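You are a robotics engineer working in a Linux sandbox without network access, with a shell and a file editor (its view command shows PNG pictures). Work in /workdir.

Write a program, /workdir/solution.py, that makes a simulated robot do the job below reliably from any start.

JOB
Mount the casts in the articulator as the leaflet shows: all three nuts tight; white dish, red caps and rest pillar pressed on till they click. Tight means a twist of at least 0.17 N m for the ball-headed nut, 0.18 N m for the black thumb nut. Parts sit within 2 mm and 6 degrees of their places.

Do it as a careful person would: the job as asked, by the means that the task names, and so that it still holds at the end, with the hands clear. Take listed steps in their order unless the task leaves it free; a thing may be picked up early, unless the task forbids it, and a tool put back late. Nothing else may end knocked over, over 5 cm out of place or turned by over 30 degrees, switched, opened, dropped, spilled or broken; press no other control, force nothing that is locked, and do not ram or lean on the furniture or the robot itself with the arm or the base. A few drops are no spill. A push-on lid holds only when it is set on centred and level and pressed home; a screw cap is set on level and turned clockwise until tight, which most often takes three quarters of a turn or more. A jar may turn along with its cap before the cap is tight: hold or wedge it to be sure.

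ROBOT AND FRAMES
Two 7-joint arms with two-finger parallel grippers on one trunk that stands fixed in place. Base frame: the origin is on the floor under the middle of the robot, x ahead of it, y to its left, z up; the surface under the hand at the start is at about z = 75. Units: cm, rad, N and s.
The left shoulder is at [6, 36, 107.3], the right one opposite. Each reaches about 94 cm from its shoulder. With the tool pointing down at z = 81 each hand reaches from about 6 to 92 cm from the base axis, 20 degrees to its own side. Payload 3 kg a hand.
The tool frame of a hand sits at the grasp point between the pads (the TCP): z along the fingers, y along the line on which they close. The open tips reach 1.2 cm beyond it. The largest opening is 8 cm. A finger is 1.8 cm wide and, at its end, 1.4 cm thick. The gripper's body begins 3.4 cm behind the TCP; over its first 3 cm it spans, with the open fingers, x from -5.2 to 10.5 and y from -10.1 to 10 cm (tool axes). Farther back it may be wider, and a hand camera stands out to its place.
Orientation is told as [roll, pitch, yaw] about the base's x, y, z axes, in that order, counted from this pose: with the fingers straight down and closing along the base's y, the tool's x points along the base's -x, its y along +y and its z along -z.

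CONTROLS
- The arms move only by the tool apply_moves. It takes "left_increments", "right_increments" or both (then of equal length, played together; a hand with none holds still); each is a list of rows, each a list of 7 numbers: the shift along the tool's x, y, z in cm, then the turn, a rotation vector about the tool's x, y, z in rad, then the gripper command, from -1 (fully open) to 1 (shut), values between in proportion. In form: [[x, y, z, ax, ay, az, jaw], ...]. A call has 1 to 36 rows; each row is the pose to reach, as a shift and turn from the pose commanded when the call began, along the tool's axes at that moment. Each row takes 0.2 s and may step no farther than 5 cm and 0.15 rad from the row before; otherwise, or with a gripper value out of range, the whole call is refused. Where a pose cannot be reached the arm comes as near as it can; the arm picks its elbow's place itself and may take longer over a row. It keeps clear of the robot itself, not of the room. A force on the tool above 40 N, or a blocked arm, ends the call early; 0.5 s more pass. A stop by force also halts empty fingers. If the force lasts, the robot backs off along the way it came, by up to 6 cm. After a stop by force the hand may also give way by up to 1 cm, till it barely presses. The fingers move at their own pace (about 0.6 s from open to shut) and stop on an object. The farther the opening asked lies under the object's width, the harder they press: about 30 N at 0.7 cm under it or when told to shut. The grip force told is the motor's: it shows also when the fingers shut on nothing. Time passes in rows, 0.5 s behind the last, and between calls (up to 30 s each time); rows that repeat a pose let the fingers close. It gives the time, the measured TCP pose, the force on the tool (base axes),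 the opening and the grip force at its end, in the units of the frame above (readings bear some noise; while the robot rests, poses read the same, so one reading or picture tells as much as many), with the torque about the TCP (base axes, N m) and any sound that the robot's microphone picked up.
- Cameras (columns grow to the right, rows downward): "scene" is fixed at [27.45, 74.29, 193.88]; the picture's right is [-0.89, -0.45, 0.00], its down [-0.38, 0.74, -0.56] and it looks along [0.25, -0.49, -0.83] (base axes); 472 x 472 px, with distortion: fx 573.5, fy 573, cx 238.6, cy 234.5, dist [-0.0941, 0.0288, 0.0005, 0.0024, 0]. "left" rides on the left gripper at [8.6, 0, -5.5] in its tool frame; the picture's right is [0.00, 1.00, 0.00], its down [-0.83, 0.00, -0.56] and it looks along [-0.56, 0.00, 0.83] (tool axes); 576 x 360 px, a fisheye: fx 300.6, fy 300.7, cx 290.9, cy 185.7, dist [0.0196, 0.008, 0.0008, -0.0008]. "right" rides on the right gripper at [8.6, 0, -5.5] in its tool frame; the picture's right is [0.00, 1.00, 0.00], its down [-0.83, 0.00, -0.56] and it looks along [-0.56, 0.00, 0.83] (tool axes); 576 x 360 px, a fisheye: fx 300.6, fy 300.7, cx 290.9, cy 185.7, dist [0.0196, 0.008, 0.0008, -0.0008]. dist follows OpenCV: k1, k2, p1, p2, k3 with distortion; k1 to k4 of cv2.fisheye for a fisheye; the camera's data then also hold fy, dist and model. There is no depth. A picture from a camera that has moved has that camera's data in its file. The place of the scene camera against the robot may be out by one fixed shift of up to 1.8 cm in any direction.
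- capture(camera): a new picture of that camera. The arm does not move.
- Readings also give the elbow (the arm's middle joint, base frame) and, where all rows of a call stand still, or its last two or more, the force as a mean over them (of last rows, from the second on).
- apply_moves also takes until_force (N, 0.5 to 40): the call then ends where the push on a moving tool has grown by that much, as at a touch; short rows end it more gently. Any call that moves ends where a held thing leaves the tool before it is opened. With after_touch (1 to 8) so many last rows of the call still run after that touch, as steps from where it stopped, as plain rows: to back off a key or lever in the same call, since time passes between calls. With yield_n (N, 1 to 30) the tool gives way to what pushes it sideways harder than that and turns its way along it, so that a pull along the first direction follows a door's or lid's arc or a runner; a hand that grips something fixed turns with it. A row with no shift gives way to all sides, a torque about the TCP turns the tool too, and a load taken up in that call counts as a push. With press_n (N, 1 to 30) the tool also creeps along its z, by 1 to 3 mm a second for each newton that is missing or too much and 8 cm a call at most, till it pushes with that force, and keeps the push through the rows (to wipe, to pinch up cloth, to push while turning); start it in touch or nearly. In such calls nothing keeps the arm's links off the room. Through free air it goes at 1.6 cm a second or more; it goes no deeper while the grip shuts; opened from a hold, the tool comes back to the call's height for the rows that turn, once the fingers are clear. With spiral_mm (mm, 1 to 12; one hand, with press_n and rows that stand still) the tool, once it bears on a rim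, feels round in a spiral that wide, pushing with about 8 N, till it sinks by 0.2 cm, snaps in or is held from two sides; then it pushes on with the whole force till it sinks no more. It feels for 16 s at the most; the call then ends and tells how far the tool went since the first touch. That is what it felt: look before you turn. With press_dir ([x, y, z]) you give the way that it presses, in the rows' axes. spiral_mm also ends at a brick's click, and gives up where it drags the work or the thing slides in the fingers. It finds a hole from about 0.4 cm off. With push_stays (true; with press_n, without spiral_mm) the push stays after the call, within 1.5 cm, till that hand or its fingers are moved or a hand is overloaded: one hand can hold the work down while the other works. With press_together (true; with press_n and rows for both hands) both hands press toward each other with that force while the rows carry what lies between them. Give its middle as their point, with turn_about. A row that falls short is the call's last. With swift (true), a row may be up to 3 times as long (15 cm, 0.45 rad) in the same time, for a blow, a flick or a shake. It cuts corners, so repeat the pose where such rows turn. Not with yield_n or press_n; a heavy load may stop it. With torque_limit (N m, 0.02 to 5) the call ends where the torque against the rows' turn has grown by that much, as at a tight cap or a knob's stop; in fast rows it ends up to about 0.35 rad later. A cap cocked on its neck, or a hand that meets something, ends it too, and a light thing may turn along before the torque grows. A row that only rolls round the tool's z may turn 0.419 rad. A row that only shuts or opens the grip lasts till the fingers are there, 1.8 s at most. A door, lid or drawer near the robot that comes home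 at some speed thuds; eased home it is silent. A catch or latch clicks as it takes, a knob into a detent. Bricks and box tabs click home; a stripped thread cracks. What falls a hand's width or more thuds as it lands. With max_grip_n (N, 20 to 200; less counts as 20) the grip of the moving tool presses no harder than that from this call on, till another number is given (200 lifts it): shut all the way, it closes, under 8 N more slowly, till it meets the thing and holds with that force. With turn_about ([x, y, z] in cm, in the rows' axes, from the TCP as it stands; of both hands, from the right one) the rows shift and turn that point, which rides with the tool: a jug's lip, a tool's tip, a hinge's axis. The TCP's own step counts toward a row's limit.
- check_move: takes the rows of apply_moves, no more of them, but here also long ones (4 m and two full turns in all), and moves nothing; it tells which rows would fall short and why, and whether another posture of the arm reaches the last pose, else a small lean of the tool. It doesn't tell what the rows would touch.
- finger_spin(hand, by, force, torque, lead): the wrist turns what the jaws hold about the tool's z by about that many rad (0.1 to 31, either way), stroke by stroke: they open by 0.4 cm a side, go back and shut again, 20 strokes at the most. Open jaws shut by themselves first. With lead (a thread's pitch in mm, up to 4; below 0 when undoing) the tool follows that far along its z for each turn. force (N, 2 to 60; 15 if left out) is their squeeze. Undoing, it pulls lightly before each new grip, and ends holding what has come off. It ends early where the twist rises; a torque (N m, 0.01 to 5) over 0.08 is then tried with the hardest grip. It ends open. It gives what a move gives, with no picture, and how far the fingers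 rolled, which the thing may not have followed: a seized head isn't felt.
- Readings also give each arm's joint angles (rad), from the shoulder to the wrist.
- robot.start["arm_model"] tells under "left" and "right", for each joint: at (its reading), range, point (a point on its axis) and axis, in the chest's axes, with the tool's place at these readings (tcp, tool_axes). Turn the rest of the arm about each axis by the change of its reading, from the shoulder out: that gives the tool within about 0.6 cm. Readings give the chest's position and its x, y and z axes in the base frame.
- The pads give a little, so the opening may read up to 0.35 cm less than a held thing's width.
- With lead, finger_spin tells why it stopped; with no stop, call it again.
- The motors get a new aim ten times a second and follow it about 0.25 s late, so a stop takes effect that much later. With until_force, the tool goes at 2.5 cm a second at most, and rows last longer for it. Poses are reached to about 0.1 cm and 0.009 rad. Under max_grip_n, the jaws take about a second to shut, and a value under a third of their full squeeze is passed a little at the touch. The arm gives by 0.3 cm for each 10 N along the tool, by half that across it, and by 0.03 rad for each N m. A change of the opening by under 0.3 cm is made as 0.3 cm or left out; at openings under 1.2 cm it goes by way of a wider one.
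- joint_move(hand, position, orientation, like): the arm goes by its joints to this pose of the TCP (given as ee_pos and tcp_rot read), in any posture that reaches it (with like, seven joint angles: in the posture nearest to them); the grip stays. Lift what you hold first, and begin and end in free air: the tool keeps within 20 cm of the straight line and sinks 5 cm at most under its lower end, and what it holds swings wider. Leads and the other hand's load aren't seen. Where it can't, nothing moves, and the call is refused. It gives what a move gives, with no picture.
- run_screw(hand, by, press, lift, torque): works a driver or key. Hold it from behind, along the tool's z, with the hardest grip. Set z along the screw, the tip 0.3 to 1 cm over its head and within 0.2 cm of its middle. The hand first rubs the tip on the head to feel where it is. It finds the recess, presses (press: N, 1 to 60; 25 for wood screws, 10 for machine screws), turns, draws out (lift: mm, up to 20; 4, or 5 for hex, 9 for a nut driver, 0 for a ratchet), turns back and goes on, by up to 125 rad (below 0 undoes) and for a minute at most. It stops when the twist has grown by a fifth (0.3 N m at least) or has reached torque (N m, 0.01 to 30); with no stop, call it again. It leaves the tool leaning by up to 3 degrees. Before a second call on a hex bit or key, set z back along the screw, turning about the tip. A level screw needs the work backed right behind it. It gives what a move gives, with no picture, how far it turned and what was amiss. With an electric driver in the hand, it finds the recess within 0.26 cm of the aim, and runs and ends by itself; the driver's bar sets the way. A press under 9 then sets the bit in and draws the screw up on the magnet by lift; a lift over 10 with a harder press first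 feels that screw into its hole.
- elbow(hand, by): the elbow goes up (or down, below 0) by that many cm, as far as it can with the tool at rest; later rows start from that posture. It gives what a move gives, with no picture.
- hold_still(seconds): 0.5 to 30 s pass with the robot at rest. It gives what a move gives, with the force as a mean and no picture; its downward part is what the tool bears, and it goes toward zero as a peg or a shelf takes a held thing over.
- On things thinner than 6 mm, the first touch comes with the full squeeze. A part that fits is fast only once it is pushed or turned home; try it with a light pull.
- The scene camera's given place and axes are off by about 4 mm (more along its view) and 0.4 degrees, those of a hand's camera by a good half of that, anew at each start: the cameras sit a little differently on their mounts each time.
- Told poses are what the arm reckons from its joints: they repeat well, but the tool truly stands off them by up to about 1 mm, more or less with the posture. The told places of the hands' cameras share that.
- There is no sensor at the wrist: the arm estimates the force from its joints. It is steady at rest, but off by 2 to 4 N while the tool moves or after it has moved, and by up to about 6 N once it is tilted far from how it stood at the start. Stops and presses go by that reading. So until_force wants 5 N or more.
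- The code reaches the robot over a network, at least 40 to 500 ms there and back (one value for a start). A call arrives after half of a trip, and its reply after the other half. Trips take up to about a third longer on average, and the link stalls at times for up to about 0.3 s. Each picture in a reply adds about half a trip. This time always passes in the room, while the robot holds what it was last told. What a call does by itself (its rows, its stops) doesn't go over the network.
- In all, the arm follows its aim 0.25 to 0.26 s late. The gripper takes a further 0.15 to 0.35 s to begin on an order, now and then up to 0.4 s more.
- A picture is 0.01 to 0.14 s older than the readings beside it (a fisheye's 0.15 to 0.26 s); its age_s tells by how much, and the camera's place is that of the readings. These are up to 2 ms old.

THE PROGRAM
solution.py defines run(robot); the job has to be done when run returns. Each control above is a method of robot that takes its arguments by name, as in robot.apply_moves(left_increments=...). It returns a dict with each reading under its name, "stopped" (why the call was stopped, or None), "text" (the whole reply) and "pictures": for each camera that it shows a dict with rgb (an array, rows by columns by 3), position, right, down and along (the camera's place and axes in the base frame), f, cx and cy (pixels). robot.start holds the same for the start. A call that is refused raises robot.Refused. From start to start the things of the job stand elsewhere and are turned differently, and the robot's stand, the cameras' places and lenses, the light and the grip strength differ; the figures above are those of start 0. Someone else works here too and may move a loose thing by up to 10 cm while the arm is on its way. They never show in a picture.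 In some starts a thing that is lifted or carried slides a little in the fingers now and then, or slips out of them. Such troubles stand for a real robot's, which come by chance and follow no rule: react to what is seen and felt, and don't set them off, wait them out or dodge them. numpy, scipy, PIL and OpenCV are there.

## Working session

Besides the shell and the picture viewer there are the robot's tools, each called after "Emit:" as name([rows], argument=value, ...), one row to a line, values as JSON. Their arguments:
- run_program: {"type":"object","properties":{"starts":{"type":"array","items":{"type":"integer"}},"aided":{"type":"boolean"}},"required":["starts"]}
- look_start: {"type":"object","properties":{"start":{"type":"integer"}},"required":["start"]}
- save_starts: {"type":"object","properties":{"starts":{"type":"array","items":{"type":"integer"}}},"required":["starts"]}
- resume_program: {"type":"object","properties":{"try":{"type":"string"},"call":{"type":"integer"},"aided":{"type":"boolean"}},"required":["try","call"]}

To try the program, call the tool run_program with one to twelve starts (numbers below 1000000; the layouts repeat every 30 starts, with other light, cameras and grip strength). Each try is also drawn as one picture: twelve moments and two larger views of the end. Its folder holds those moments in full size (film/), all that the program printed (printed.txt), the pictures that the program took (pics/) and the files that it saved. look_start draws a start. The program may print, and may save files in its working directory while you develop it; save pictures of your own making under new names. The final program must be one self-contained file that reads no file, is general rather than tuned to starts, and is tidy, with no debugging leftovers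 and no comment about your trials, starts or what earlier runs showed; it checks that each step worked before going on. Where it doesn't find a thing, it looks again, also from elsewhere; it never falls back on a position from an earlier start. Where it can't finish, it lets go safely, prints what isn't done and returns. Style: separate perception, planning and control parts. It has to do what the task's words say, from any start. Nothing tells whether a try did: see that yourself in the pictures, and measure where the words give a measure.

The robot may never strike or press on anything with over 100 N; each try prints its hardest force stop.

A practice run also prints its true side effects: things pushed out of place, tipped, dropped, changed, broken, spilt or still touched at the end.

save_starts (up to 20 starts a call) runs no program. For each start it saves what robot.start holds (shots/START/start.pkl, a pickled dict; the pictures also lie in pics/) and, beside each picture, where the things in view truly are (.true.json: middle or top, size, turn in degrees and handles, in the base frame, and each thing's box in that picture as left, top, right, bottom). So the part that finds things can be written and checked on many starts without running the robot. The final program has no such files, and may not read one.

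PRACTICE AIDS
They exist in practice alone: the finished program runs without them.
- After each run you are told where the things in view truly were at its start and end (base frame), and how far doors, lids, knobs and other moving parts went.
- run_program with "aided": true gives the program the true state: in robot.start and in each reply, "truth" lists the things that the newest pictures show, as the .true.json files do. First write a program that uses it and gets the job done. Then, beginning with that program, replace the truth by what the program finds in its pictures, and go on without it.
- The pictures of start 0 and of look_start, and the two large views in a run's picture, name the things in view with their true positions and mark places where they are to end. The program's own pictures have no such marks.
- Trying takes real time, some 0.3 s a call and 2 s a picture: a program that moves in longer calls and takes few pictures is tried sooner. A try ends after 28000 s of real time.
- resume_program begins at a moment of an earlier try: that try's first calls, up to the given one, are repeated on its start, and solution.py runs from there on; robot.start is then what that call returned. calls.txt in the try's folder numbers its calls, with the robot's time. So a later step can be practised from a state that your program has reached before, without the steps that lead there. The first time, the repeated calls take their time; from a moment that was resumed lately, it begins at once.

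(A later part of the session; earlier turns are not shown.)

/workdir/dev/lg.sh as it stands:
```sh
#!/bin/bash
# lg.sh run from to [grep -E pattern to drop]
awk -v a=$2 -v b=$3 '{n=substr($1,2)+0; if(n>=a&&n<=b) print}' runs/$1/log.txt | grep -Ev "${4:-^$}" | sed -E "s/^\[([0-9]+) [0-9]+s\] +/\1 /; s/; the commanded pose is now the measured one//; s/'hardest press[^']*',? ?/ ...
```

```bash
cd /workdir; cat src/40_finder.py
```

```text
# =============================================================================
# Perception: the parts
# =============================================================================

TRUSTED = 0.2       # the rating from which a part counts as seen
FITTING = 0.3       # the score from which a fit counts as right


def flipped(kind, pose):
    """The part upside down in the same place."""
    return turned_about(pose, turn(np.pi * pose[:3, 0]), apply(pose, kind.shape.middle))


def steadied(kind, pose):
    """The same pose of a round part, turned about its own axis so that its x is level."""
    if kind.reversible and pose[2, 2] < -0.1:
        pose = flipped(kind, pose)
    if kind.symmetry or np.hypot(pose[2, 0], pose[2, 1]) < 0.02:
        return pose
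    return pose @ pose_at([0, 0, 0], about_z(np.arctan2(-pose[2, 0], pose[2, 1])))


def squared(pose, z):
    """The pose made upright, at this height."""
    return pose_at([*pose[:2, 3], z], about_z(yaw_of(pose)))


@dataclass(eq=False)
class Part:
    kind: Kind
    pose: np.ndarray
    rating: float = 0.0     # how well the pictures bear it out, from 0 to 1

    @property
    def middle(self):
        return apply(self.pose, self.kind.shape.middle)

    @property
    def blocker(self):
        return self.kind.shape, self.pose

    @property
    def in_holder(self):
        return self.kind.slender and tilt_of(self.pose) < 0.5

    def update(self, found):
        """Takes over a new finding if that can be trusted, and tells whether it did."""
        if found is None or found.rating < TRUSTED:
            return False
        self.pose, self.rating = steadied(self.kind, found.pose), found.rating
        return True


def colour_agreement(kind, pose, pictures, masks):
    """How well the part's colours fill its outline in the pictures, and end with it."""
    shape = kind.shape
    paints = sorted(set(shape.paints))
    colours = {name for paint in paints for name in paint} - {'mirror'}
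    filled, areas, spill = np.zeros(len(paints)), np.zeros(len(paints)), np.zeros(2)
    for picture, mask in zip(pictures, masks):
        eye = apply(inverse(pose), picture.eye)
        order = np.argsort([-abs(body[:, 2].mean() - eye[2]) for body in shape.bodies])
        polygons = [picture.outline(apply(pose, shape.bodies[k])) for k in order]
        if any(polygon is None for polygon in polygons):
            continue
        scale = picture.focal[0] / np.linalg.norm(eye - shape.middle)
        corners = np.vstack(polygons)[:, 0]
        low = np.maximum(corners.min(0) - int(scale), 0)
        window = np.s_[low[1]:max(0, corners[:, 1].max() + int(scale)), low[0]:max(0, corners[:, 0].max() + int(scale))]
        seen = mask[window]
        if min(seen.shape) < 2:
            continue
        labels = np.zeros(seen.shape, np.uint8)
        for k, polygon in zip(order, polygons):
            cv2.fillConvexPoly(labels, polygon - low, 1 + paints.index(shape.paints[k]))
        for k, paint in enumerate(paints):
            if paint:
                inside = seen * cv2.erode(np.uint8(labels == k + 1), None)
                filled[k] += (inside * picture.share(paint, window)).sum()
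                areas[k] += inside.sum()
        away = cv2.distanceTransform(np.uint8(labels == 0), cv2.DIST_L2, 3)
        around = seen * (away > 1.5 + 0.05 * scale) * (away < 2.5 + 0.4 * scale)
        spill += (around * picture.share(colours, window)).sum(), around.sum()
    return np.average(filled / (areas + 8), weights=np.sqrt(areas) + 1e-6) * (1 - spill[0] / (spill[1] + 10)) ** 2


def shows_hollow(kind, pose, pictures):
    """Whether the pictures show the shaded inner wall of the part's hollow, within its bright rim."""
    shades = []
    for picture in pictures if kind.hollow else ():
        eye = apply(inverse(pose), picture.eye)
        bearings = np.arctan2(-eye[1], -eye[0]) + np.linspace(-0.8, 0.8, 9)
        far_side = np.stack([np.cos(bearings), np.sin(bearings)], 1)
        arcs = [at_height((kind.hollow + 0.12 * (z == 0)) * far_side, z) for z in (0.0, 0.15, 0.25, 0.35)]
        pixels = picture.project(apply(pose, arcs))
        if 0.25 < -unit(eye)[2] < 0.96 and picture.sample(picture.clear, pixels).min() > 0.99:
            rim, *wall = np.median(picture.sample(picture.smooth, pixels)[..., 0], 1) + 4
            shades.append(min(wall) / rim)
    return bool(shades) and np.mean(shades) < 0.62


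def best_views(pictures, shape, pose, count):
    """The numbers of the pictures that show most of the shape, and largest."""
    points = apply(pose, shape.filling[:40])
    worth = [p.sample(p.clear, p.project(points)).mean() ** 2 / np.linalg.norm(points[0] - p.eye) for p in pictures]
    return [k for k in np.argsort(worth)[::-1][:count] if worth[k] > 0.4 * max(worth)]


def yaws_of(kind, rest):
    """The turns about the vertical that have to be told apart for a part that lies like this."""
    symmetry = kind.symmetry if abs(rest[2, 2]) > 0.99 else 1
    count = int(np.clip(8 * kind.shape.radius, 16, 36)) // symmetry if symmetry else 1
    return np.arange(count) * 2 * np.pi / (count * max(symmetry, 1))


class Finder:
    """Looks for loose parts in a set of pictures, leaving out what is known to be something else."""

    def __init__(self, pictures, desk, known=(), around=None):
        self.pictures, self.desk = pictures, desk
        whole = (desk.front - 4, desk.right - 4), (desk.front + 66, desk.left + 4)
        self.bounds = whole if around is None else (around[:2] - 18, around[:2] + 18)
        self.known, self.views = [], {}
        self.masks = [picture.clear for picture in pictures]
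        for part in known:
            self.take(part)

    def take(self, part):
        self.known.append(part)
        self.masks = [p.without(mask, part.kind.shape.bodies, part.pose) for p, mask in zip(self.pictures, self.masks)]

    def placed(self, rest, place, yaw):
        return pose_at([*place[:2], self.desk.level(place)], about_z(yaw)) @ rest

    def guesses(self, kind, rest, count):
        """The places and turns at which the part's outline, seen from above, best fits its colours."""
        shape = kind.shape
        bodies = [apply(rest, body) for body, paint in zip(shape.bodies, shape.paints)
                  if rest[2, 2] < 0.9 or (paint and set(paint) <= set(kind.colours))]
        low, top = np.vstack(bodies)[:, 2].min(), np.vstack(bodies)[:, 2].max()
        z = round(2 * (TABLE_Z + 0.5 + top - min(0.4 * (top - low), 0.9))) / 2
        if z not in self.views:
            self.views[z] = PlanView(self.pictures, z, *self.bounds)
        view, yaws, scores = self.views[z], yaws_of(kind, rest), []
        share, seen = view.share(kind.colours, self.masks)
        for yaw in yaws:
            outlines = [(body @ about_z(yaw).T)[:, :2] for body in bodies]
            ring = view.stencil(outlines, 1.3) - view.stencil(outlines, 0.5)
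            scores.append(view.mean_under(share, seen, view.stencil(outlines)) - view.mean_under(share, seen, ring, 0.2))
        places = view.place(*np.indices(share.shape))
        score, yaw = np.max(scores, 0) * (self.desk.room(places) > 0.8), yaws[np.argmax(scores, 0)]
        found = []
        for _ in range(count):
            cell = np.unravel_index(score.argmax(), score.shape)
            if score[cell] < 0.12:
                break
            found.append(self.placed(rest, places[cell], yaw[cell]))
            score[np.linalg.norm(places - places[cell], axis=-1) < 0.6 * min(shape.radius, 5)] = 0
        return found

    def _views_of(self, kind, pose):
        chosen = best_views(self.pictures, kind.shape, pose, 3)
        return [self.pictures[k] for k in chosen], [self.masks[k] for k in chosen]

    def judge(self, kind, guess, lean=0.15):
        """The part that results when the guess is fitted to the pictures."""
        pictures, masks = self._views_of(kind, guess)
        part = Part(kind, guess)
        if not pictures:
            return part
        near = [other.blocker for other in self.known if np.linalg.norm(other.middle - part.middle) < 16]
        schedule = COARSE + FINE[1:] if np.linalg.norm(part.middle - pictures[0].eye) < 25 else SURVEY
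        lean = min(lean, 0.015) if part.in_holder else lean
        fit = fit_shape(kind.shape, guess, pictures, belief([1.0, 1.0, 0.3], [lean, lean, 0.3]), near, schedule, limit=200)
        middle = apply(fit.pose, kind.shape.middle)[None]
        if any(shape.solids.distance(apply(inverse(pose), middle))[0] < 0.2 for shape, pose in near):
            return part
        upside_down = fit.pose[2, 2] < -0.7 and not kind.reversible
        odds = 1.0 if not upside_down else 1.7 if shows_hollow(kind, fit.pose, pictures) else 0.85
        rating = odds * fit.score * colour_agreement(kind, fit.pose, pictures, masks) * min(1.0, 2 * fit.seen)
        return Part(kind, fit.pose, rating)

    def likeliest(self, kind, poses, count):
        return sorted(poses, key=lambda pose: -colour_agreement(kind, pose, *self._views_of(kind, pose)))[:count]

    def variants(self, part, rests):
        """Other poses that the part might have at about its place."""
        kind, poses = part.kind, []
        for rest in rests:
            poses += self.likeliest(kind, [self.placed(rest, part.middle, yaw) for yaw in yaws_of(kind, rest)], 2)
        if kind.symmetry == 1:
            poses += self.likeliest(kind, [part.pose @ pose_at([0, 0, 0], about_z(yaw)) for yaw in yaws_of(kind, rests[0])], 3)
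        return poses + self.leanings(part, poses[0])

    def leanings(self, part, pose):
        """The pose tipped to four sides, if the part may lie on the edge of a mat."""
        radius = part.kind.shape.radius
        if part.kind.slender or abs(self.desk.inside_mats(part.middle)) > radius:
            return []
        return [turned_about(pose, turn([*axis, 0]), part.middle) for axis in circle(min(0.45, 0.7 / radius), sides=4)]

    def levelled(self, part):
        """The part lying quite flat, if it does so within what the pictures can tell, and not sunk into the desk."""
        for rest in part.kind.rests:
            side = part.pose[:3, :3] @ about_z(0 if part.kind.symmetry else np.arctan2(*part.pose[2, 1::-1])
                                                - np.arctan2(*rest[2, 1::-1]))
            up = side @ rest[2, :3]
            if np.arccos(min(up[2], 1)) < 0.1 / part.kind.shape.radius:
                part = self.judge(part.kind, turned_about(part.pose, turn_between(up, UP), part.middle), 0.003)
                break
        corners = apply(part.pose, part.kind.shape.corners)
        sunk = np.max(np.where(self.desk.inside_mats(corners) > 0.8, MAT_Z, TABLE_Z) - corners[:, 2])
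        return Part(part.kind, shifted(part.pose, max(sunk, 0) * UP), part.rating)

    def find(self, kind, expected=None, thorough=False):
        """The best candidate for a part of this kind, or None."""
        rests = kind.rests if thorough or kind.shape.radius < 2.5 else kind.rests[:1]
        poses = [pose for rest in rests for pose in self.likeliest(kind, self.guesses(kind, rest, 12), 3)]
        poses += [] if expected is None else [expected]
        if not poses:
            return None
        parts = sorted((self.judge(kind, pose) for pose in poses), key=lambda part: -part.rating)
        rivals = [part for part in parts if np.linalg.norm(part.middle - parts[0].middle) > 2
                  and part.rating > 0.5 * parts[0].rating]
        parts += [self.judge(kind, pose) for part in parts[:1] + rivals[:1] for pose in self.variants(part, rests)]
        best = max(parts, key=lambda part: part.rating)
        parts += [self.judge(kind, pose) for pose in [best.pose] + self.leanings(best, best.pose)]
        return self.levelled(max(parts, key=lambda part: part.rating))


@dataclass
class Scene:
    """What is known of the desk and of all the parts."""
    desk: Desk
    frame: Part
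    loose: list = field(default_factory=list)
    mounted: list = field(default_factory=list)     # parts, with their poses in the lower frame's axes
    holders: list = field(default_factory=list)     # poses of the holders of slender parts
    site: np.ndarray = None                         # where the lower frame is to stand

    def articulator(self):
        return [self.frame] + [Part(part.kind, self.frame.pose @ part.pose, 1.0) for part in self.mounted]

    def others(self, part=None):
        return [other for other in self.articulator() + self.loose if other is not part]

    def assembly(self):
        """The lower frame with all that is mounted on it, as one shape."""
        shape = Shape().add(LOWER.shape, np.eye(4))
        for part in self.mounted:
            shape.add(part.kind.shape, part.pose)
        return shape

    def mount(self, part, place):
        self.loose.remove(part)
        self.mounted.append(Part(part.kind, place))

    def mounted_part(self, kind):
        return next(part for part in self.mounted if part.kind is kind)

    def seat_of(self, step):
        """The mounted part that guides this step's part; None for the lower frame."""
        seats = [part for part in self.mounted if part.kind is step.seat]
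        return min(seats, key=lambda part: abs(part.pose[0, 3] - step.place[0]), default=None)

    def place_of(self, step):
        """Where this step's part belongs, in the lower frame's axes, as its seat truly stands."""
        seat = self.seat_of(step)
        if seat is None:
            return pose_at(step.place)
        meant = min((other.place for other in LEAFLET if other.kind is seat.kind), key=lambda p: abs(p[0] - step.place[0]))
        return pose_at([*apply(seat.pose, np.subtract(step.place, meant))[:2], step.place[2]])


def find_scene(pictures):
    """The desk and all the parts as the pictures show them, or None. A part that doesn't show has the rating 0."""
    desk = find_desk(pictures)
    if desk is None:
        return None
    finder, parts = Finder(pictures, desk), []
    for kind in sorted([LOWER] + [step.kind for step in LEAFLET], key=lambda kind: -ConvexHull(kind.shape.corners).volume):
        parts.append(Part(kind, np.eye(4)))
        if parts[-1].update(finder.find(kind)):
            finder.take(parts[-1])
    return Scene(desk, parts[0], parts[1:], holders=[part.pose for part in parts if part.in_holder])


def fit_articulator(scene, pictures, guess):
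    """The pose of the lower frame with all that is on it."""
    return fit_shape(scene.assembly(), guess, pictures, belief([0.5, 0.5, 0.08], [0.002, 0.002, 0.05]),
                     schedule=COARSE + FINE[1:], anchor=squared(guess, TABLE_Z), limit=800)


def find_articulator(scene, pictures):
    """The same, when it may stand anywhere near."""
    guesses = Finder(pictures, scene.desk, around=scene.frame.middle).guesses(LOWER, LOWER.rests[0], 3)
    guesses += [pose_at(guess[:3, 3], scene.frame.pose[:3, :3]) for guess in guesses] + [scene.frame.pose]
    poses = [squared(shifted(guess, [x, y, 0]), TABLE_Z) for guess in guesses for x, y in [(0, 0), *circle(0.9, sides=4)]]
    return max((fit_articulator(scene, pictures, pose) for pose in poses), key=lambda fit: fit.score * min(1.0, 3 * fit.seen))


def fit_seat(scene, seat, pictures):
    """Where a mounted part stands within its play."""
    others = [(part.kind.shape, scene.frame.pose @ part.pose) for part in scene.mounted if part is not seat]
    return fit_shape(seat.kind.shape, scene.frame.pose @ seat.pose, pictures, belief([0.06, 0.06, 0.01], [0.002, 0.002, 0.02]),
                     [scene.frame.blocker, *others])


def fit_mounted(scene, step, place, pictures):
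    """The fit of a part that has been put at this place, or has stuck over it; both are in the lower frame's axes."""
    blockers, prior = [part.blocker for part in scene.articulator()], belief([0.3, 0.3, 0.2], [0.05, 0.05, 0.1])
    home, *stuck = (fit_shape(step.kind.shape, scene.frame.pose @ shifted(place, lift * UP), pictures, prior, blockers,
                              COARSE + FINE[1:]) for lift in min(step.entry, 1.5) * np.array([0, 0.5, 1]))
    best = max(stuck, key=lambda fit: fit.score)
    fit = best if best.score > home.score + 0.04 else home
    return replace(fit, pose=inverse(scene.frame.pose) @ fit.pose)


def offset_from(kind, fit, place):
    """How far the part's middle lies beside its place, and how far over it."""
    off = apply(fit.pose, kind.shape.middle) - apply(place, kind.shape.middle)
    return np.hypot(*off[:2]), off[2]


def sits_right(kind, fit, place):
    aside, height = offset_from(kind, fit, place)
    return fit.score > FITTING and aside < 0.33 and -0.45 < height < 0.27 and tilt_of(fit.pose) < 6 * DEG


def fit_held(kind, hold, picture):
    """The pose of a part in the fingers. It is taken to be `hold`, in the tool's axes, unless it has clearly slid."""
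    tool = picture.tool
    snug = fit_shape(kind.shape, tool @ hold, [picture], belief([0.1, 0.04, 0.06], [0.015, 0.04, 0.03], tool[:3, :3]),
                     schedule=COARSE[1:] + FINE)
    slides = [pose_at([x, 0, z], about_y(pitch)) for (x, z), pitch in
              itertools.product(((0, 0), (0, 0.5), (0, -0.4), (0.5, 0), (-0.5, 0)), (0, -0.22, 0.22))]
    loose = belief([0.3, 0.04, 0.4], [0.015, 0.2, 0.03], tool[:3, :3])
    slid = max((fit_shape(kind.shape, tool @ slide @ hold, [picture], loose, schedule=COARSE + FINE[1:], anchor=tool @ hold,
                          limit=200) for slide in slides), key=lambda fit: fit.score)
    return slid if slid.score > snug.score + 0.1 else snug
```

```bash
cd /workdir; W=190 dev/lg.sh 019_start4 0 800 'hover|frame 0|plan none|calibrated|  seat|joint_move|lower False' > /tmp/l4.txt; sed -n '/== 1 post/,/== 3/p' /tmp/l4.txt | head -44; echo ...;  sed -n '/== 12/,$p' /tmp/l4.txt | head -90
```

```text
109 == 1 post t 230.8
109 plan 0.0s left direct open 3.4 at [-0.04,0,6.3] lean 7.45 7.46 yaw 1.71 -0.08
114 find post 0.6s 0.34 [82.38 36.47 75.80 y-0 t0] mid [82.38,36.47,80.1] 0.14 [([82.5,36.5,80.2],-90,0)]
114 plan 0.0s left direct open 3.4 at [-0.04,0,6.3] lean 7.55 7.46 yaw -0.04 -0.08
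116 recheck 0.34 [82.39,36.5,80.1] [82.39 36.50 75.80 y-0 t0.1]
121 picked 1.55 40.3 hold-plan [-0.01,0,-0.04] [-0,-0.2,0.3]
124 INJECTED drop post [72.73 22.35 86.67 y-1.5 t172.5]
124 !! SETBACK Setback('the post has slipped out of the fingers')
127 plan 0.2s left stop [58.90 36.58 76.60 y-30 t90]->[58.90 36.58 76.60 y-30 t90] open 3.4 at [-0,-0.6,6] lean 0 0 yaw 0 60.0
131 find post 0.6s 0.08 [82.87 22.86 76.31 y-31.1 t0] mid [82.87,22.86,80.61] 10.86 []
131 find post 0.6s 0.08 [82.87 22.86 76.31 y-31.1 t0] mid [82.87,22.86,80.61] 10.86 []
135 find post 0.5s 0.43 [72.78 22.21 75.80 y-89 t0.1] mid [72.79,22.22,80.1] 3.5 [([72.9,22.3,80.1],-90,0)]
139 find post 0.6s 0.25 [72.84 22.24 75.80 y-0.2 t0] mid [72.84,22.24,80.1] 0.06 [([72.9,22.3,80.1],-90,0)]
139 plan 0.0s left direct open 3.4 at [0,0,6.3] lean 0.03 0.04 yaw -0.24 -0.08
141 recheck 0.25 [72.84,22.24,80.1] [72.84 22.24 75.80 y0 t0.1]
146 picked 1.52 40.1 hold-plan [0,0.01,-0.02] [-0.1,0.3,-0]
148 held 0.60 g-0.1 [0.06,0.02,0.05] [-0.3,-1.4,0.3] [([66.8,13.6,86.4],-90,1)] [66.71,13.6,86.37]
150 held 0.58 g-0.1 [0.07,0.02,0.04] [-0.4,-1.3,0.5] [([66.8,13.6,83.4],-90,1)] [66.67,13.65,83.38]
153 lower True [0.13,-0.03,0.51] [0.3,0.1,-0] [-4.60 5.72 1.82 y90 t0.3] [0.1,1.5,1.4]
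156 mounted 0.70 n117 g-0.1 [-4.57 5.58 1.62 y90.4 t0.3] meant [-4.60 5.60 1.70 y90 t0] [([-4.55,5.7,6.08],-90,0)]
156 == 2 post t 321.5
156 plan 0.0s left direct open 3.4 at [-0.04,0,6.3] lean 5.54 7.47 yaw 1.68 -0.08
160 find post 0.5s 0.36 [82.41 42.96 75.80 y-90.1 t0] mid [82.41,42.96,80.1] 0.16 [([82.5,43,80.2],-90,0)]
160 plan 0.0s left direct open 3.4 at [-0,-0.04,6.3] lean 7.5 7.47 yaw -0.09 -0.08
162 recheck 0.36 [82.42,42.98,80.1] [82.42 42.98 75.80 y-89.9 t0]
167 picked 1.55 40 hold-plan [0.06,-0,0.05] [0,-0.1,0.1]
169 held 0.63 g0.1 [-0.02,0.02,-0.03] [-0.1,-1.3,0] [([66.8,4.4,86.6],-90,1)] [66.74,4.45,86.51]
171 held 0.65 g0.2 [-0.05,0.01,-0.06] [-0.3,-0.9,0.4] [([66.8,4.3,83.4],-90,1)] [66.77,4.37,83.29]
174 lower True [0.12,-0.03,0.47] [0.3,-0.4,-0.1] [4.60 5.77 1.77 y-0.1 t0.5] [-2.3,0.2,1.9]
177 mounted 0.70 n117 g-0.1 [4.62 5.57 1.58 y-0.1 t0.2] meant [4.60 5.60 1.70 y0 t0] [([4.61,5.69,6.1],-90,0)]
177 == 3 brace t 358.6
...
418 == 12 pin t 1132.0
418 plan 0.2s right direct open 3.16 at [0.02,0.03,12.1] lean 6.45 7.51 yaw 41.15 -0.88
422 find pin 0.4s 0.56 [81.97 -30.42 75.81 y168.1 t1.4] mid [81.95,-30.26,82.06] 0.31 [([81.9,-30.2,82.1],-90,1)]
422 plan 0.1s right direct open 3.16 at [0.03,0.02,12.1] lean 6.9 7.51 yaw 36.83 -0.88
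424 recheck 0.56 [81.95,-30.26,82.06] [81.98 -30.42 75.81 y-171 t1.4]
429 picked 1.29 39.9 hold-plan [-0.06,-0.04,-0.06] [0.2,-0,0.2]
432 INJECTED drop pin [68.16 -10.18 92.38 y24.6 t173.4]
432 !! SETBACK Setback('the pin has slipped out of the fingers')
435 plan 0.2s right direct open 3.16 at [0,0.96,12.23] lean 50 37.51 yaw -60 -0.86
435 plan 0.5s right stop [59.43 -9.79 76.48 y-150 t90]->[59.43 -9.79 76.13 y-150 t87.5] open 3.16 at [-0,-0.8,11.8] lean 2.5 0 yaw -0 -60.0
439 find pin 0.4s 0.10 [56.67 -8.38 75.80 y-89.8 t0] mid [56.67,-8.38,82.05] 13 []
439 find pin 0.4s 0.47 [67.67 -16.12 77.18 y19.3 t95.5] mid [65.23,-10.4,76.58] 3 [([65.4,-10.3,76.1],-154,90)]
443 find pin 0.5s 0.48 [67.75 -16.15 76.62 y-156.5 t93] mid [65.27,-10.42,76.29] 0.29 [([65.4,-10.3,76.1],-154,90)]
443 plan 0.1s right direct open 3.16 at [0,0.73,12.36] lean 35 52.45 yaw 120 104.12
443 plan 0.2s right stop [65.68 -20.61 76.48 y-150 t90]->[65.67 -20.61 76.13 y-150 t87.5] open 2.46 at [0,0.8,4] lean 3.03 0 yaw 113.43 120.0
445 recheck 0.48 [65.36,-10.35,76.08] [67.94 -16.04 76.20 y-155.6 t91.1]
450 picked 0.55 40.9 hold-plan [0.03,0.01,0.11] [-0,0.4,0.2]
452 lower True [0.09,0.05,0.68] [0.3,0.2,0.2] [29.60 5.02 1.22 y-59.1 t90] [1.2,-0.4,-0.1]
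454 plan 0.2s right direct open 3.16 at [0,0.73,12.36] lean 35 52.45 yaw 120 104.12
458 find pin 0.5s 0.39 [65.53 -20.70 76.13 y-150.7 t87.5] mid [62.48,-15.25,76.4] 0.08 [([62.5,-15.2,76.3],-141,88)]
458 plan 0.1s right direct open 3.16 at [0,1,12.1] lean 42.52 44.95 yaw 119.24 104.12
460 recheck 0.39 [62.49,-15.29,76.4] [65.54 -20.74 76.13 y-150.8 t87.5]
465 picked 1.26 39.7 hold-plan [-0.02,-0,0] [-0.3,-0.2,-0.3]
467 held 0.57 g-0.1 [0.09,-0.11,0.03] [0.1,0.8,-0.6] [([55.1,9.1,98.8],-88,1)] [55.08,9.03,98.66]
469 held 0.62 g0 [0.04,-0.08,0] [0.1,1.2,-0.6] [([54.8,9,95.7],-88,0)] [54.84,8.95,95.6]
472 lower True [0.06,-0.05,0.39] [0.2,-0.1,0.1] [0.05 -6.13 2.81 y-74.9 t0.2] [-0.9,0.1,1]
475 mounted 0.78 n119 g0 [0.43 -6.27 2.84 y-75 t2.8] meant [0.04 -6.21 2.82 y-75 t0] [([0.06,-6.25,9.25],-88,1)]
475 == 13 thumb nut t 1243.4
475 plan 0.3s right stop [59.63 -13.70 75.99 y-90 t7.5]->[59.55 -13.70 75.80 y-90 t0] open 4.75 at [0,0.31,1.44] lean 5.6 15 yaw -0.48 0.0
479 find thumb nut 0.6s 0.38 [53.97 -30.01 75.68 y-90.5 t27.4] mid [53.68,-30.01,76.25] 0.29 [([53.5,-30,76.2],-108,26)]
479 plan 0.2s right stop [59.63 -13.70 75.99 y-90 t7.5]->[59.55 -13.70 75.80 y-90 t0] open 4.75 at [0,0.31,1.44] lean 4.87 15 yaw -0.62 0.0
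481 recheck 0.38 [53.66,-30.04,76.25] [53.95 -30.05 75.68 y-91.5 t27.4]
486 picked 2.85 39.9 hold-plan [0.01,-0,-0.05] [0.1,-0.2,0.1]
488 lower True [0,0,0.69] [-0,-0.1,-0] [22.82 -1.41 1.07 y0.4 t7.8] [0.5,0.2,1.3]
490 plan 0.0s right direct open 4.75 at [0,0,1.5] lean 0 0.04 yaw 60 -165.49
494 find thumb nut 0.6s 0.50 [59.54 -13.75 75.80 y-90.9 t0] mid [59.54,-13.75,76.44] 0.05 [([59.5,-13.7,76.4],-107,0)]
494 plan 0.0s right direct open 4.75 at [0,0,1.3] lean 0.01 0.04 yaw 14.06 -165.49
496 recheck 0.5 [59.54,-13.75,76.44] [59.54 -13.75 75.80 y-91 t0]
500 STOP row 1: the force on the tool passed its limit at 40 N (the readings are from after the stop) [59.54 -13.85 77.07 y0 t180]
501 picked 2.89 39.5 hold-plan [-0.02,0,-0.03] [-0,0,0]
503 held 0.59 g-0.4 [0.04,0.04,0.44] [0.1,0.9,-0] [([61.3,9.1,92.1],73,0)] [61.33,9.07,92.04]
505 held 0.60 g-0.1 [0.01,0,0.01] [0.1,-0.1,-0] [([61.2,9,89.5],73,1)] [61.17,9.01,89.42]
508 lower True [0.08,0.03,1] [0.2,-0.3,-0.1] [-0.00 0.08 12.92 y179.9 t0.4] [-1,0.1,0.1]
509 press 7 [] None [-0.00 0.05 12.91 y179.9 t0.2] 89.55 [-0.3,-0.5,6.5] [0.07,0,-0.07] []
510 press 7 ['torque_limit'] None [-0.01 -0.03 12.87 y-20.4 t0.4] 89.51 [0.4,0.7,5.5] [-0.11,-0.03,-0.14] []
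516 finger_spin None 12.57 [0.07 0.03 13.90 y105.1 t0.8] 4.51 [-0.6,-0.8,1]
518 finger_spin None 12.57 [0.05 0.00 13.95 y104.6 t0.8] 4.51 [-0.5,-0.5,0.9]
521 finger_spin the twist at the wrist rose to the torque asked for 9.27 [0.07 0.01 13.97 y156.8 t0.6] 4.48 [0.1,-0.2,-0.1]
524 mounted 0.76 n113 g-0.4 [0.04 0.00 12.26 y-180 t0.4] meant [0.03 -0.01 12.32 y180 t0] [([0.03,0.03,12.96],51,0)]
540 finger_spin the twist at the wrist rose to the torque asked for 0.84 [0.00 0.08 14.04 y-76.2 t0.1] 4.55 [0.5,0,-0.3]
543 mounted 0.66 n149 g-0.6 [0.08 -0.04 12.25 y180 t0.6] meant [0.03 -0.01 12.32 y180 t0] [([0.03,-0.09,12.95],58,0)]
543 == 14 red cap t 1519.2
543 plan 0.3s left direct open 4.05 at [0,0,1.45] lean 0.01 0.04 yaw 53.69 -0.45
548 find red cap 0.8s 0.70 [57.32 0.67 75.00 y-87.3 t0] mid [57.32,0.67,75.7] 0.23 [([57.4,0.7,75.7],-35,0)]
548 plan 0.1s left direct open 4.05 at [0,0,1.45] lean 0.04 0.04 yaw 47.66 -0.45
550 recheck 0.7 [57.31,0.68,75.7] [57.31 0.68 75.00 y-83.8 t0]
555 picked 2.18 40 hold-plan [0.06,0.01,-0.02] [-0.3,-0.1,-0]
557 held 0.83 g-0.4 [0.04,-0.01,0.03] [0.1,0.8,-0] [([67,13.6,92.5],-87,0)] [66.85,13.63,92.48]
557 !! SETBACK Setback('the red cap has turned in the fingers')
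560 INJECTED drop red cap [61.91 6.84 94.24 y179.8 t179.8]
566 find red cap 0.7s 0.67 [69.61 -3.43 75.00 y-90.3 t0] mid [69.61,-3.43,75.7] 12.93 [([69.6,-3.4,75.7],-86,0)]
570 find red cap 0.7s 0.59 [69.50 -3.36 75.00 y-90 t0] mid [69.5,-3.36,75.7] 0.13 [([69.6,-3.4,75.7],-86,0)]
570 plan 0.4s left direct open 2.95 at [0.44,-0.44,1.5] lean 7.51 7.54 yaw -134.96 14.55
572 recheck 0.59 [69.51,-3.38,75.7] [69.51 -3.38 75.00 y-81.9 t0]
577 picked 2.18 40.1 hold-plan [0.09,-0.01,0.01] [0.2,0.4,-0.3]
579 held 0.76 g-0.9 [0.07,-0.02,0.05] [0.1,1.7,0] [([67,13.6,92.5],55,0)] [66.85,13.57,92.45]
579 !! SETBACK Setback('the red cap has turned in the fingers')
581 lower True [0.06,0.01,0.81] [-0.1,0.1,-0.1] [12.38 8.44 0.07 y8.4 t0.1] [-0.8,0.1,1.3]
583 plan 1.1s left direct open 2.95 at [0.41,-0.7,1.56] lean 22.5 22.54 yaw -141.94 29.56
587 find red cap 0.7s 0.72 [69.62 -3.54 75.00 y-82.8 t0] mid [69.62,-3.54,75.7] 0.14 [([69.7,-3.5,75.7],-87,0)]
592 find red cap 0.7s 0.62 [69.71 -3.56 75.00 y-83.9 t0] mid [69.71,-3.56,75.7] 0.09 [([69.7,-3.5,75.7],-87,0),([71.9,-2.7,75.7],43,0)]
592 plan 0.2s right direct open 2.95 at [0.44,-0.44,1.75] lean 7.49 7.46 yaw 51.05 29.55
594 recheck 0.62 [69.7,-3.55,75.7] [69.70 -3.56 75.00 y-77.7 t0.1]
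599 picked 2.15 40.2 hold-plan [0.02,-0,0.01] [0.1,0.3,-0.2]
601 held 0.86 g-1 [0,-0.1,0.02] [0.1,0.6,-0] [([66.9,13.5,92.6],-114,0)] [66.88,13.44,92.53]
603 held 0.82 g-1 [0.05,-0.06,0.04] [0.2,0.5,-0.1] [([66.9,13.6,89.5],-114,1)] [66.84,13.52,89.44]
607 press 20 [] None [-4.69 5.73 11.83 y-15 t0.3] 88.54 [-0.6,-1.6,20.4] [-0.1,0.02,0.01] []
608 HEARD snap
608 press 27 [] None [-4.71 5.82 11.77 y-15 t0.8] 88.48 [-1.1,-2.2,26.2] [-0.06,-0.03,-0.1] ['heard: snap',]
612 mounted 0.81 n94 g-0.5 [-4.53 5.58 12.26 y-15 t1.9] meant [-4.59 5.58 12.33 y-15 t0] [([-4.55,5.58,13.02],-115,1)]
612 == 15 red cap t 1688.8
612 plan 0.3s right direct open 4.05 at [0,0,1.45] lean 0.01 0.07 yaw 115.29 -0.66
619 find red cap 0.7s 0.54 [71.90 -2.73 75.00 y-71.9 t0] mid [71.9,-2.73,75.7] 0.28 [([71.9,-2.7,75.7],43,0)]
619 plan 0.1s right direct open 4.05 at [0,0,1.45] lean 0.03 0.07 yaw 123.13 -0.66
621 recheck 0.54 [71.92,-2.71,75.7] [71.92 -2.71 75.00 y-66.2 t0.1]
626 picked 2.18 39.7 hold-plan [0.01,0,-0.04] [-0.1,0,0.1]
628 held 0.76 g-1 [0.01,-0.08,0.02] [-0.1,0.4,0] [] [66.76,4.34,92.42]
630 held 0.75 g-0.3 [-0.01,-0.04,0] [-0.2,0.8,0] [] [66.76,4.36,89.31]
630 !! SETBACK Setback('the red cap has turned in the fingers')
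632 lower True [0.06,0.04,0.8] [-0.1,-0.1,-0] [11.52 11.02 0.13 y25.1 t0.7] [0.3,0.9,1.1]
```

```bash
cd /workdir; cat dev/lib.py | sed -n 1,140p; cat dev/p11.py; sed -n '/    def sight/,/    def feel_home/p' src/80_handler.py
```

```text
"""loads the source parts into one namespace for offline work"""
import glob, pickle, sys
for _f in sorted(glob.glob('/workdir/src/*.py')): exec(compile(open(_f).read(), _f, 'exec'), globals())
def gam(im, g=0.7): return np.clip(255 * (np.clip(im, 0, 255) / 255.) ** g, 0, 255).astype(np.uint8)
def oldpics(run, err=None):
    out = []; cams = {n: Camera(np.eye(4) if err is None else err[n]) for n in ('left', 'right')}
    for p in pickle.load(open(f'/workdir/runs/{run}/log.pkl', 'rb')):
        q = Picture(p, pose_at(p['tcp'], p['R']), p['width'], cams[p['hand']]); q.tag, q.hand, q.truth = p['tag'], p['hand'], p['truth']; out.append(q)
    return out
def overlay(pic, items, n=400, half=None, blockers=(), centre=None, mask=False):
    """crop around the first item with the models' edge points; items: [(shape, pose)]"""
    if centre is None: centre = apply(items[0][1], items[0][0].middle)
    half = half or items[0][0].radius * 1.15
    c = pic.project(centre); h = half * 300 / np.linalg.norm(centre - pic.eye); s = n / (2 * h)
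    M = np.array([[s, 0, n / 2 - s * c[0]], [0, s, n / 2 - s * c[1]]])
    src = pic.rgb * (0.7 + 0.3 * pic.clear[..., None]) if mask else pic.rgb
    im = np.ascontiguousarray(gam(cv2.warpAffine(src, M, (n, n), flags=cv2.INTER_CUBIC))[..., ::-1])
    for k, (shape, pose) in enumerate(items):
        e = EdgeSearch(shape, pose, pic, 3, list(blockers) + items[:k] + items[k + 1:])
        if not e.count: continue
        q = e.match(pose, 1.8)[2]
        for uv, w in zip(e.pixels * s + M[:, 2], q):
            cv2.circle(im, tuple(int(v) for v in np.round(uv * 8)), 9, (0, 255, 0) if w > 0.35 else (255, 0, 255), -1, cv2.LINE_AA, 3)
    return np.ascontiguousarray(im[::-1, ::-1])
def label(im, text): cv2.putText(im, str(text), (3, 14), 0, .45, (0, 0, 0), 3); cv2.putText(im, str(text), (3, 14), 0, .45, (0, 255, 255), 1); return im
def sheet(ims, cols, path='/workdir/view/a.png'):
    ims = list(ims)
    while len(ims) % cols: ims.append(np.zeros_like(ims[0]))
    cv2.imwrite(path, np.vstack([np.hstack(ims[i:i + cols]) for i in range(0, len(ims), cols)]))
def plane_view(pic, pose, z, half, res, step=1):
    import cam
    n = int(2 * half / res); X, Y = np.meshgrid((np.arange(n) + .5) * res - half, half - (np.arange(n) + .5) * res)
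    im = pic.sample(pic.rgb, pic.project(apply(pose, np.stack([X, Y, 0 * X + z], -1))))
    return cam.grid(np.ascontiguousarray(gam(im)[..., ::-1]), -half, -half, res, step, True)
def side_view(pic, pose, half, res, zc):
    import cam
    d = apply(inverse(pose), pic.eye); ex = unit(np.cross(UP, d * [1, 1, 0]))
    n = int(2 * half / res); X, Y = np.meshgrid((np.arange(n) + .5) * res - half, zc + half - (np.arange(n) + .5) * res)
    im = pic.sample(pic.rgb, pic.project(apply(pose, X[..., None] * ex + Y[..., None] * UP)))
    return cam.grid(np.ascontiguousarray(gam(im)[..., ::-1]), -half, -zc - half, res, .5, True)
def refine_dims(build, dims, sets, free=None, rounds=7, verbose=True, sig=0.15):
    """sets: list of dict(pose, pics, prior[, blockers]); refines dims and poses together"""
    free = list(dims) if free is None else free; d0 = dict(dims); dims = dict(dims); anchors = [s['pose'].copy() for s in sets]
    for it in range(rounds):
        spread = [4, 3, 2, 1.5, 1.2, 1, 1, 1, 1, 1][it]; shape = build(**dims); alts = [build(**{**dims, k: dims[k] + 1e-4}) for k in free]
        n = len(free); N = np.zeros((n + 6 * len(sets),) * 2); b = np.zeros(len(N)); N[:n, :n] = np.eye(n) / sig ** 2; b[:n] = -np.array([dims[k] - d0[k] for k in free]) / sig ** 2; sc = []
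        for j, s in enumerate(sets):
            pose = s['pose']; pivot = apply(pose, shape.middle); sl = slice(n + 6 * j, n + 6 * j + 6); N[sl, sl] += s['prior']
            b[sl] -= s['prior'] @ np.concatenate([pose[:3, 3] - anchors[j][:3, 3], turn_of(pose[:3, :3] @ anchors[j][:3, :3].T)])
            for pic in s['pics']:
                e = EdgeSearch(shape, pose, pic, 6, s.get('blockers', ()), limit=5000)
                if not e.count: continue
                P, miss, q = e.match(pose, spread); eye = apply(inverse(pose), pic.eye); J = np.zeros((e.count, len(N))); base = shape.edges_from(eye)[0]
                for k, a in enumerate(alts):
                    pts = a.edges_from(eye)[0]
                    if len(pts) == len(base): J[:, k] = (((pts - base)[e.index] / 1e-4) @ pose[:3, :3].T * e.gradient).sum(1)
                J[:, sl] = np.hstack([e.gradient, np.cross(P - pivot, e.gradient)]); W = J * (q / (0.6 * spread) ** 2)[:, None]; N += W.T @ J; b += W.T @ miss; sc.append(q.mean())
        x = np.linalg.solve(N, b)
        for k, v in zip(free, x): dims[k] += v
        for j, s in enumerate(sets):
            st = x[n + 6 * j:n + 6 * j + 6]; s['pose'] = shifted(turned_about(s['pose'], turn(st[3:]), apply(s['pose'], shape.middle)), st[:3])
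    if verbose: print(build.__name__, {k: round(float(v), 3) for k, v in dims.items()}, np.round(np.mean(sc), 2))
    return dims
def reply_pose(r, n): return pose_at(r[n + '_ee_pos'], Rotation.from_euler('xyz', r[n + '_tcp_rot']).as_matrix() @ DOWN)
def runpics(run, err=None):
    start, calls = pickle.load(open(f'/workdir/runs/{run}/calls.pkl', 'rb')); out = []; last = start; cams = {n: Camera(np.eye(4) if err is None else err[n]) for n in ('left', 'right')}
    for k, (name, kw, r) in enumerate(calls):
        if 'left_ee_pos' in r: last = r
        if name == 'capture' and kw['camera'] != 'scene':
            n = kw['camera']; q = Picture(r['pictures'][n], reply_pose(last, n), last[n + '_gripper_width'], cams[n]); q.hand, q.truth, q.call = n, r.get('truth'), k + 1; out.append(q)
    return start, out
def alltruth(pics):
    out = []
    for p in pics:
        for t in p.truth or []:
            if not any(o['name'] == t['name'] and np.linalg.norm(np.subtract(o['centre'], t['centre'])) < 1 for o in out): out.append(t)
    return out
NAMES={'ball-headed nut':NUT,'black thumb nut':THUMB_NUT,'blue mounted cast':BLUE_CAST,'blue mounting plate':BLUE_PLATE,'cross brace':BRACE,'incisal pin':PIN,'lower articulator frame':LOWER,'orange mounting plate':ORANGE_PLATE,'red joint cap':CAP,'red wax bite':WAX,'square post':POST,'upper articulator frame':UPPER,'white incisal dish':DISH,'yellow mounted cast':YELLOW_CAST}
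def tkind(t): return NAMES.get(t['name'],PILLAR)
def tpose(t):
    k=tkind(t); R=about_z(t['yaw']*DEG); m=k.shape.middle*[0,1,0] if k is not WAX else np.zeros(3)
    return pose_at(np.array([*t['centre'][:2],t['foot_top_z'][0]])-R@m,R)
def shotpics(s):
    import truth
    st=pickle.load(open(f'/workdir/shots/{s}/start.pkl','rb')); out=[]
    for n in('left','right'):
        p=Picture(st['pictures'][n],reply_pose(st,n),8.0,Camera()); p.hand=n; out.append(p)
    return st,out,truth.truth(s)
def showcalls(run,a,b):
    st,calls=pickle.load(open(f'/workdir/runs/{run}/calls.pkl','rb'))
    for k in range(a-1,min(b,len(calls))):
        name,kw,r=calls[k]
        if name=='capture': print(k+1,'capture',kw['camera']); continue
        n='left' if 'left_increments' in kw or kw.get('hand')=='left' else 'right'; rows=kw.get(n+'_increments')
        print(k+1,n[0],len(rows) if rows else name,np.round(rows[-1],2).tolist() if rows else '',{a:(np.round(b,2).tolist() if not isinstance(b,str) else b) for a,b in kw.items() if 'incr' not in a},'->',r[n+'_ee_pos'],r[n+'_tcp_rot'],r[n+'_force'],r[n+'_gripper_width'],(r['stopped'] or '')[:60])
def loadcalls(run):
    f=open(f'/workdir/runs/{run}/calls.pks','rb'); start=pickle.load(f); calls=[]
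    try:
        while True: calls.append(pickle.load(f))
    except Exception: pass
    return start,calls
class FakeRobot:
    def __init__(s,start): s.start=start
def ps(p): return f'[{p[0,3]:.2f} {p[1,3]:.2f} {p[2,3]:.2f} y{yaw_of(p)/DEG:.1f} t{tilt_of(p)/DEG:.1f}]'
KINDS={k.name:k for k in [LOWER]+[s.kind for s in LEAFLET]}
def freeze_scene(s):
    pp=lambda L:[(p.kind.name,p.pose,p.rating) for p in L]; d=s.desk
    return dict(desk=(d.front,d.right,d.left,d.mats,d.leaflet,d.rough),frame=s.frame.pose,loose=pp(s.loose),mounted=pp(s.mounted),holders=s.holders)
def thaw(S):
    pp=lambda L:[Part(KINDS[n],p,r) for n,p,r in L]
    return Scene(Desk(*S['desk']),Part(LOWER,S['frame'],.5),pp(S['loose']),pp(S['mounted']),S['holders'],S['frame'])
def calllist(run,a,b,joints=False):
    st,calls=loadcalls(run)
    for k,name,kw,r in calls:
        if not a<=k<=b or name=='capture': continue
        n='left' if 'left_increments' in kw or kw.get('hand')=='left' else 'right'; rows=kw.get(n+'_increments')
        print(k,n[0],len(rows) if rows else name,f"t{r['t']:.0f}",np.round(r[n+'_ee_pos'],1).tolist(),np.round(np.array(r[n+'_tcp_rot'])/DEG).astype(int).tolist(),*([np.round(r[n+'_joint angles'],1).tolist(),np.round(r[n+'_elbow']).astype(int).tolist()] if joints else [r[n+'_force'],r[n+'_gripper_width']]),(r['stopped'] or '')[11:60])
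def jointsel(run,n):
    st,calls=loadcalls(run); return [(k,r) for k,name,kw,r in calls if n+'_increments' in kw or kw.get('hand')==n]
def pics(run,calibrated=True):
    """{call number: Picture} of a recorded run, with the cameras as last saved"""
    st,calls=loadcalls(run); cams={n:Camera() for n in('left','right')}; out={}; last=st
    S=sorted(glob.glob(f'/workdir/runs/{run}/state*.pkl'))
    if S and calibrated:
        for n,c in zip(cams,pickle.load(open(S[0],'rb'))['cams']): cams[n].mount_error,cams[n].table_tone=c[:2]
    for k,name,kw,r in calls:
        if 'left_ee_pos' in r: last=r
        if name=='capture':
            n=kw['camera']; q=Picture(r['pictures'][n],reply_pose(last,n),last[n+'_gripper_width'],cams[n]); q.hand,q.truth,q.call=n,r.get('truth'),k; out[k]=q
    return out
def state(run,n): return thaw(pickle.load(open(f'/workdir/runs/{run}/state{n}.pkl','rb')))
def crop(pic,centre,half,n=300): return overlay(pic,[],n,half,centre=np.array(centre,float))
def inspections(run):
    """(kind, pose, [pictures]) for every recheck in a run's log, refitted"""
    import re
    P=pics(run); out=[]; kind=None
    for l in open(f'/workdir/runs/{run}/log.txt'):
        m=re.match(r'\[(\d+) \d+s\] +find (.*?) [\d.]+s ([\d.]+) \[(\S+) (\S+) (\S+) y(\S+) t(\S+)\] mid (\[.*?\])',l)
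        if m: kind=KINDS[m[2]]; last=m
        m=re.match(r'\[(\d+) \d+s\] +recheck ([\d.]+) (\[.*?\]) \[(\S+) (\S+) (\S+) y(\S+) t(\S+)\]',l) or re.match(r'\[(\d+) \d+s\] !! SETBACK.*has moved',l)
from lib import *
import re
def wall_ratio(pose,pic):
    eye=apply(inverse(pose),pic.eye); slant=np.arctan2(np.hypot(*eye[:2]),-eye[2])
    ang=np.arctan2(-eye[1],-eye[0])+np.linspace(-0.8,0.8,9); out=np.stack([np.cos(ang),np.sin(ang)],1)
    def red(r,z): return np.median(pic.sample(pic.smooth,pic.project(apply(pose,at_height(r*out,z))))[:,0])+4
    ok=pic.sample(pic.clear,pic.project(apply(pose,at_height(out,0)))).min()
    return round(slant/DEG), round(float(min(red(.88,z) for z in(.15,.25,.35))/red(1.0,0)),2), round(float(ok),1)
rows=[]
for run in sorted(glob.glob('/workdir/runs/01[2678]*')):
    run=run.split('/')[-1]
    try: P=pics(run); sc=thaw(pickle.load(open(sorted(glob.glob(f'/workdir/runs/{run}/state*.pkl'))[0],'rb')))
    except Exception as e: continue
    for l in open(f'/workdir/runs/{run}/log.txt'):
        m=re.match(r'\[(\d+) \d+s\] +find red cap [\d.]+s ([\d.]+) \[(\S+) (\S+) (\S+) y(\S+) t(\S+)\] mid (\[.*?\])',l)
        if not m or 60<float(m[7])<120: continue
        k=int(m[1]); mid=np.array(eval(m[8])); ks=[j for j in P if k-3<=j<=k+2]
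        ps_=[P[j] for j in ks if j<=k]
        if not ps_ or np.linalg.norm(ps_[-1].eye-mid)>20: continue
        f=Finder(ps_,sc.desk,[],mid); up,dn=(f.placed(CAP.rests[i],mid,0) for i in(0,-1))
        a=max((f.judge(CAP,g) for g in [up]+f.leanings(Part(CAP,up),up)),key=lambda p:p.rating); b=max((f.judge(CAP,g) for g in [dn]+f.leanings(Part(CAP,dn),dn)),key=lambda p:p.rating)
        print(run,k,'t',m[7],f'up {a.rating:.2f} dn {b.rating:.2f}',[wall_ratio(b.pose,P[j]) for j in ks])
    def sight(self, step, turned):
        """Brings the load over its place, and measures both the load and the place on the way down."""
        load, arm, frame, seen = self.load, self.load.move.arm, self.scene.frame, []
        high = max(step.entry + 4, TABLE_Z + 11 - self.tool_for(step, turned)[2, 3])
        lifts, gripped = [high, step.entry + 0.9], load.hold
        for _ in range(5):
            lift = lifts.pop(0)
            if seen:
                arm.go([self.tool_for(step, turned, lift)], step=2.0, rest=1)
                self.check_grip()
            else:
                self.carry(self.tool_for(step, turned, lift))
            picture, before = arm.picture(), frame.pose
            fit = fit_held(step.kind, gripped, picture)
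            if fit.score < 0.6 * FITTING or shows_hollow(step.kind, flipped(step.kind, fit.pose), [picture]):
                raise Setback(f'the {step.kind.name} has turned in the fingers')
            load.hold = inverse(picture.tool) @ fit.pose
            if gap_between(load.hold, gripped)[0] > 0.25:
                gripped = load.hold
            seen.append(picture.masked(step.kind.shape, fit.pose))
            if not self.lookout.track(seen, self.scene.seat_of(step)):
                lifts, seen = [high + 10, high, step.entry + 0.9], []
            elif gap_between(before, frame.pose)[0] > 1.0:
                lifts, seen = [high, step.entry + 0.9], []
            elif not lifts:
                return
        frame.rating = 0.0
        raise Setback('the articulator is not where it was')

    def insert(self, step):
        """Brings the load into its seat, or onto its thread, where the fingers still hold it."""
        load, arm = self.load, self.load.move.arm
        turned = squared(inverse(self.scene.frame.pose) @ load.move.target, 0.0)
        turned[:3, 3] = 0
        for shift in (0.0, 0.0, 0.15, -0.15):
            self.sight(step, turned)
            if step.twist and tilt_of(load.hold @ pose_at([0, 0, 0], DOWN)) > 5 * DEG:
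                raise Setback(f'the {step.kind.name} sits askew in the fingers')
            goal = shifted(self.tool_for(step, turned), shift * unit(arm.pose[:3, 0] * [1, 1, 0]))
            arm.hover(shifted(goal, UP * (step.entry + 0.3)))
            arm.clicked = False
            arm.lower(shifted(goal, -0.4 * UP), step=0.2 if step.entry < 3 else 0.35)
            self.check_grip()
            if self.height_over(step) < step.entry + 0.35 if step.twist else self.feel_home(step):
                return Fitting(step, load.part, arm, self.scene.place_of(step) @ turned, arm.yaw)
            arm.go([shifted(arm.pose, UP * (step.entry + 1.5 - self.height_over(step)))], step=1.0)
        raise Setback(f'the {step.kind.name} did not go into its place')

    def feel_home(self, step):
```

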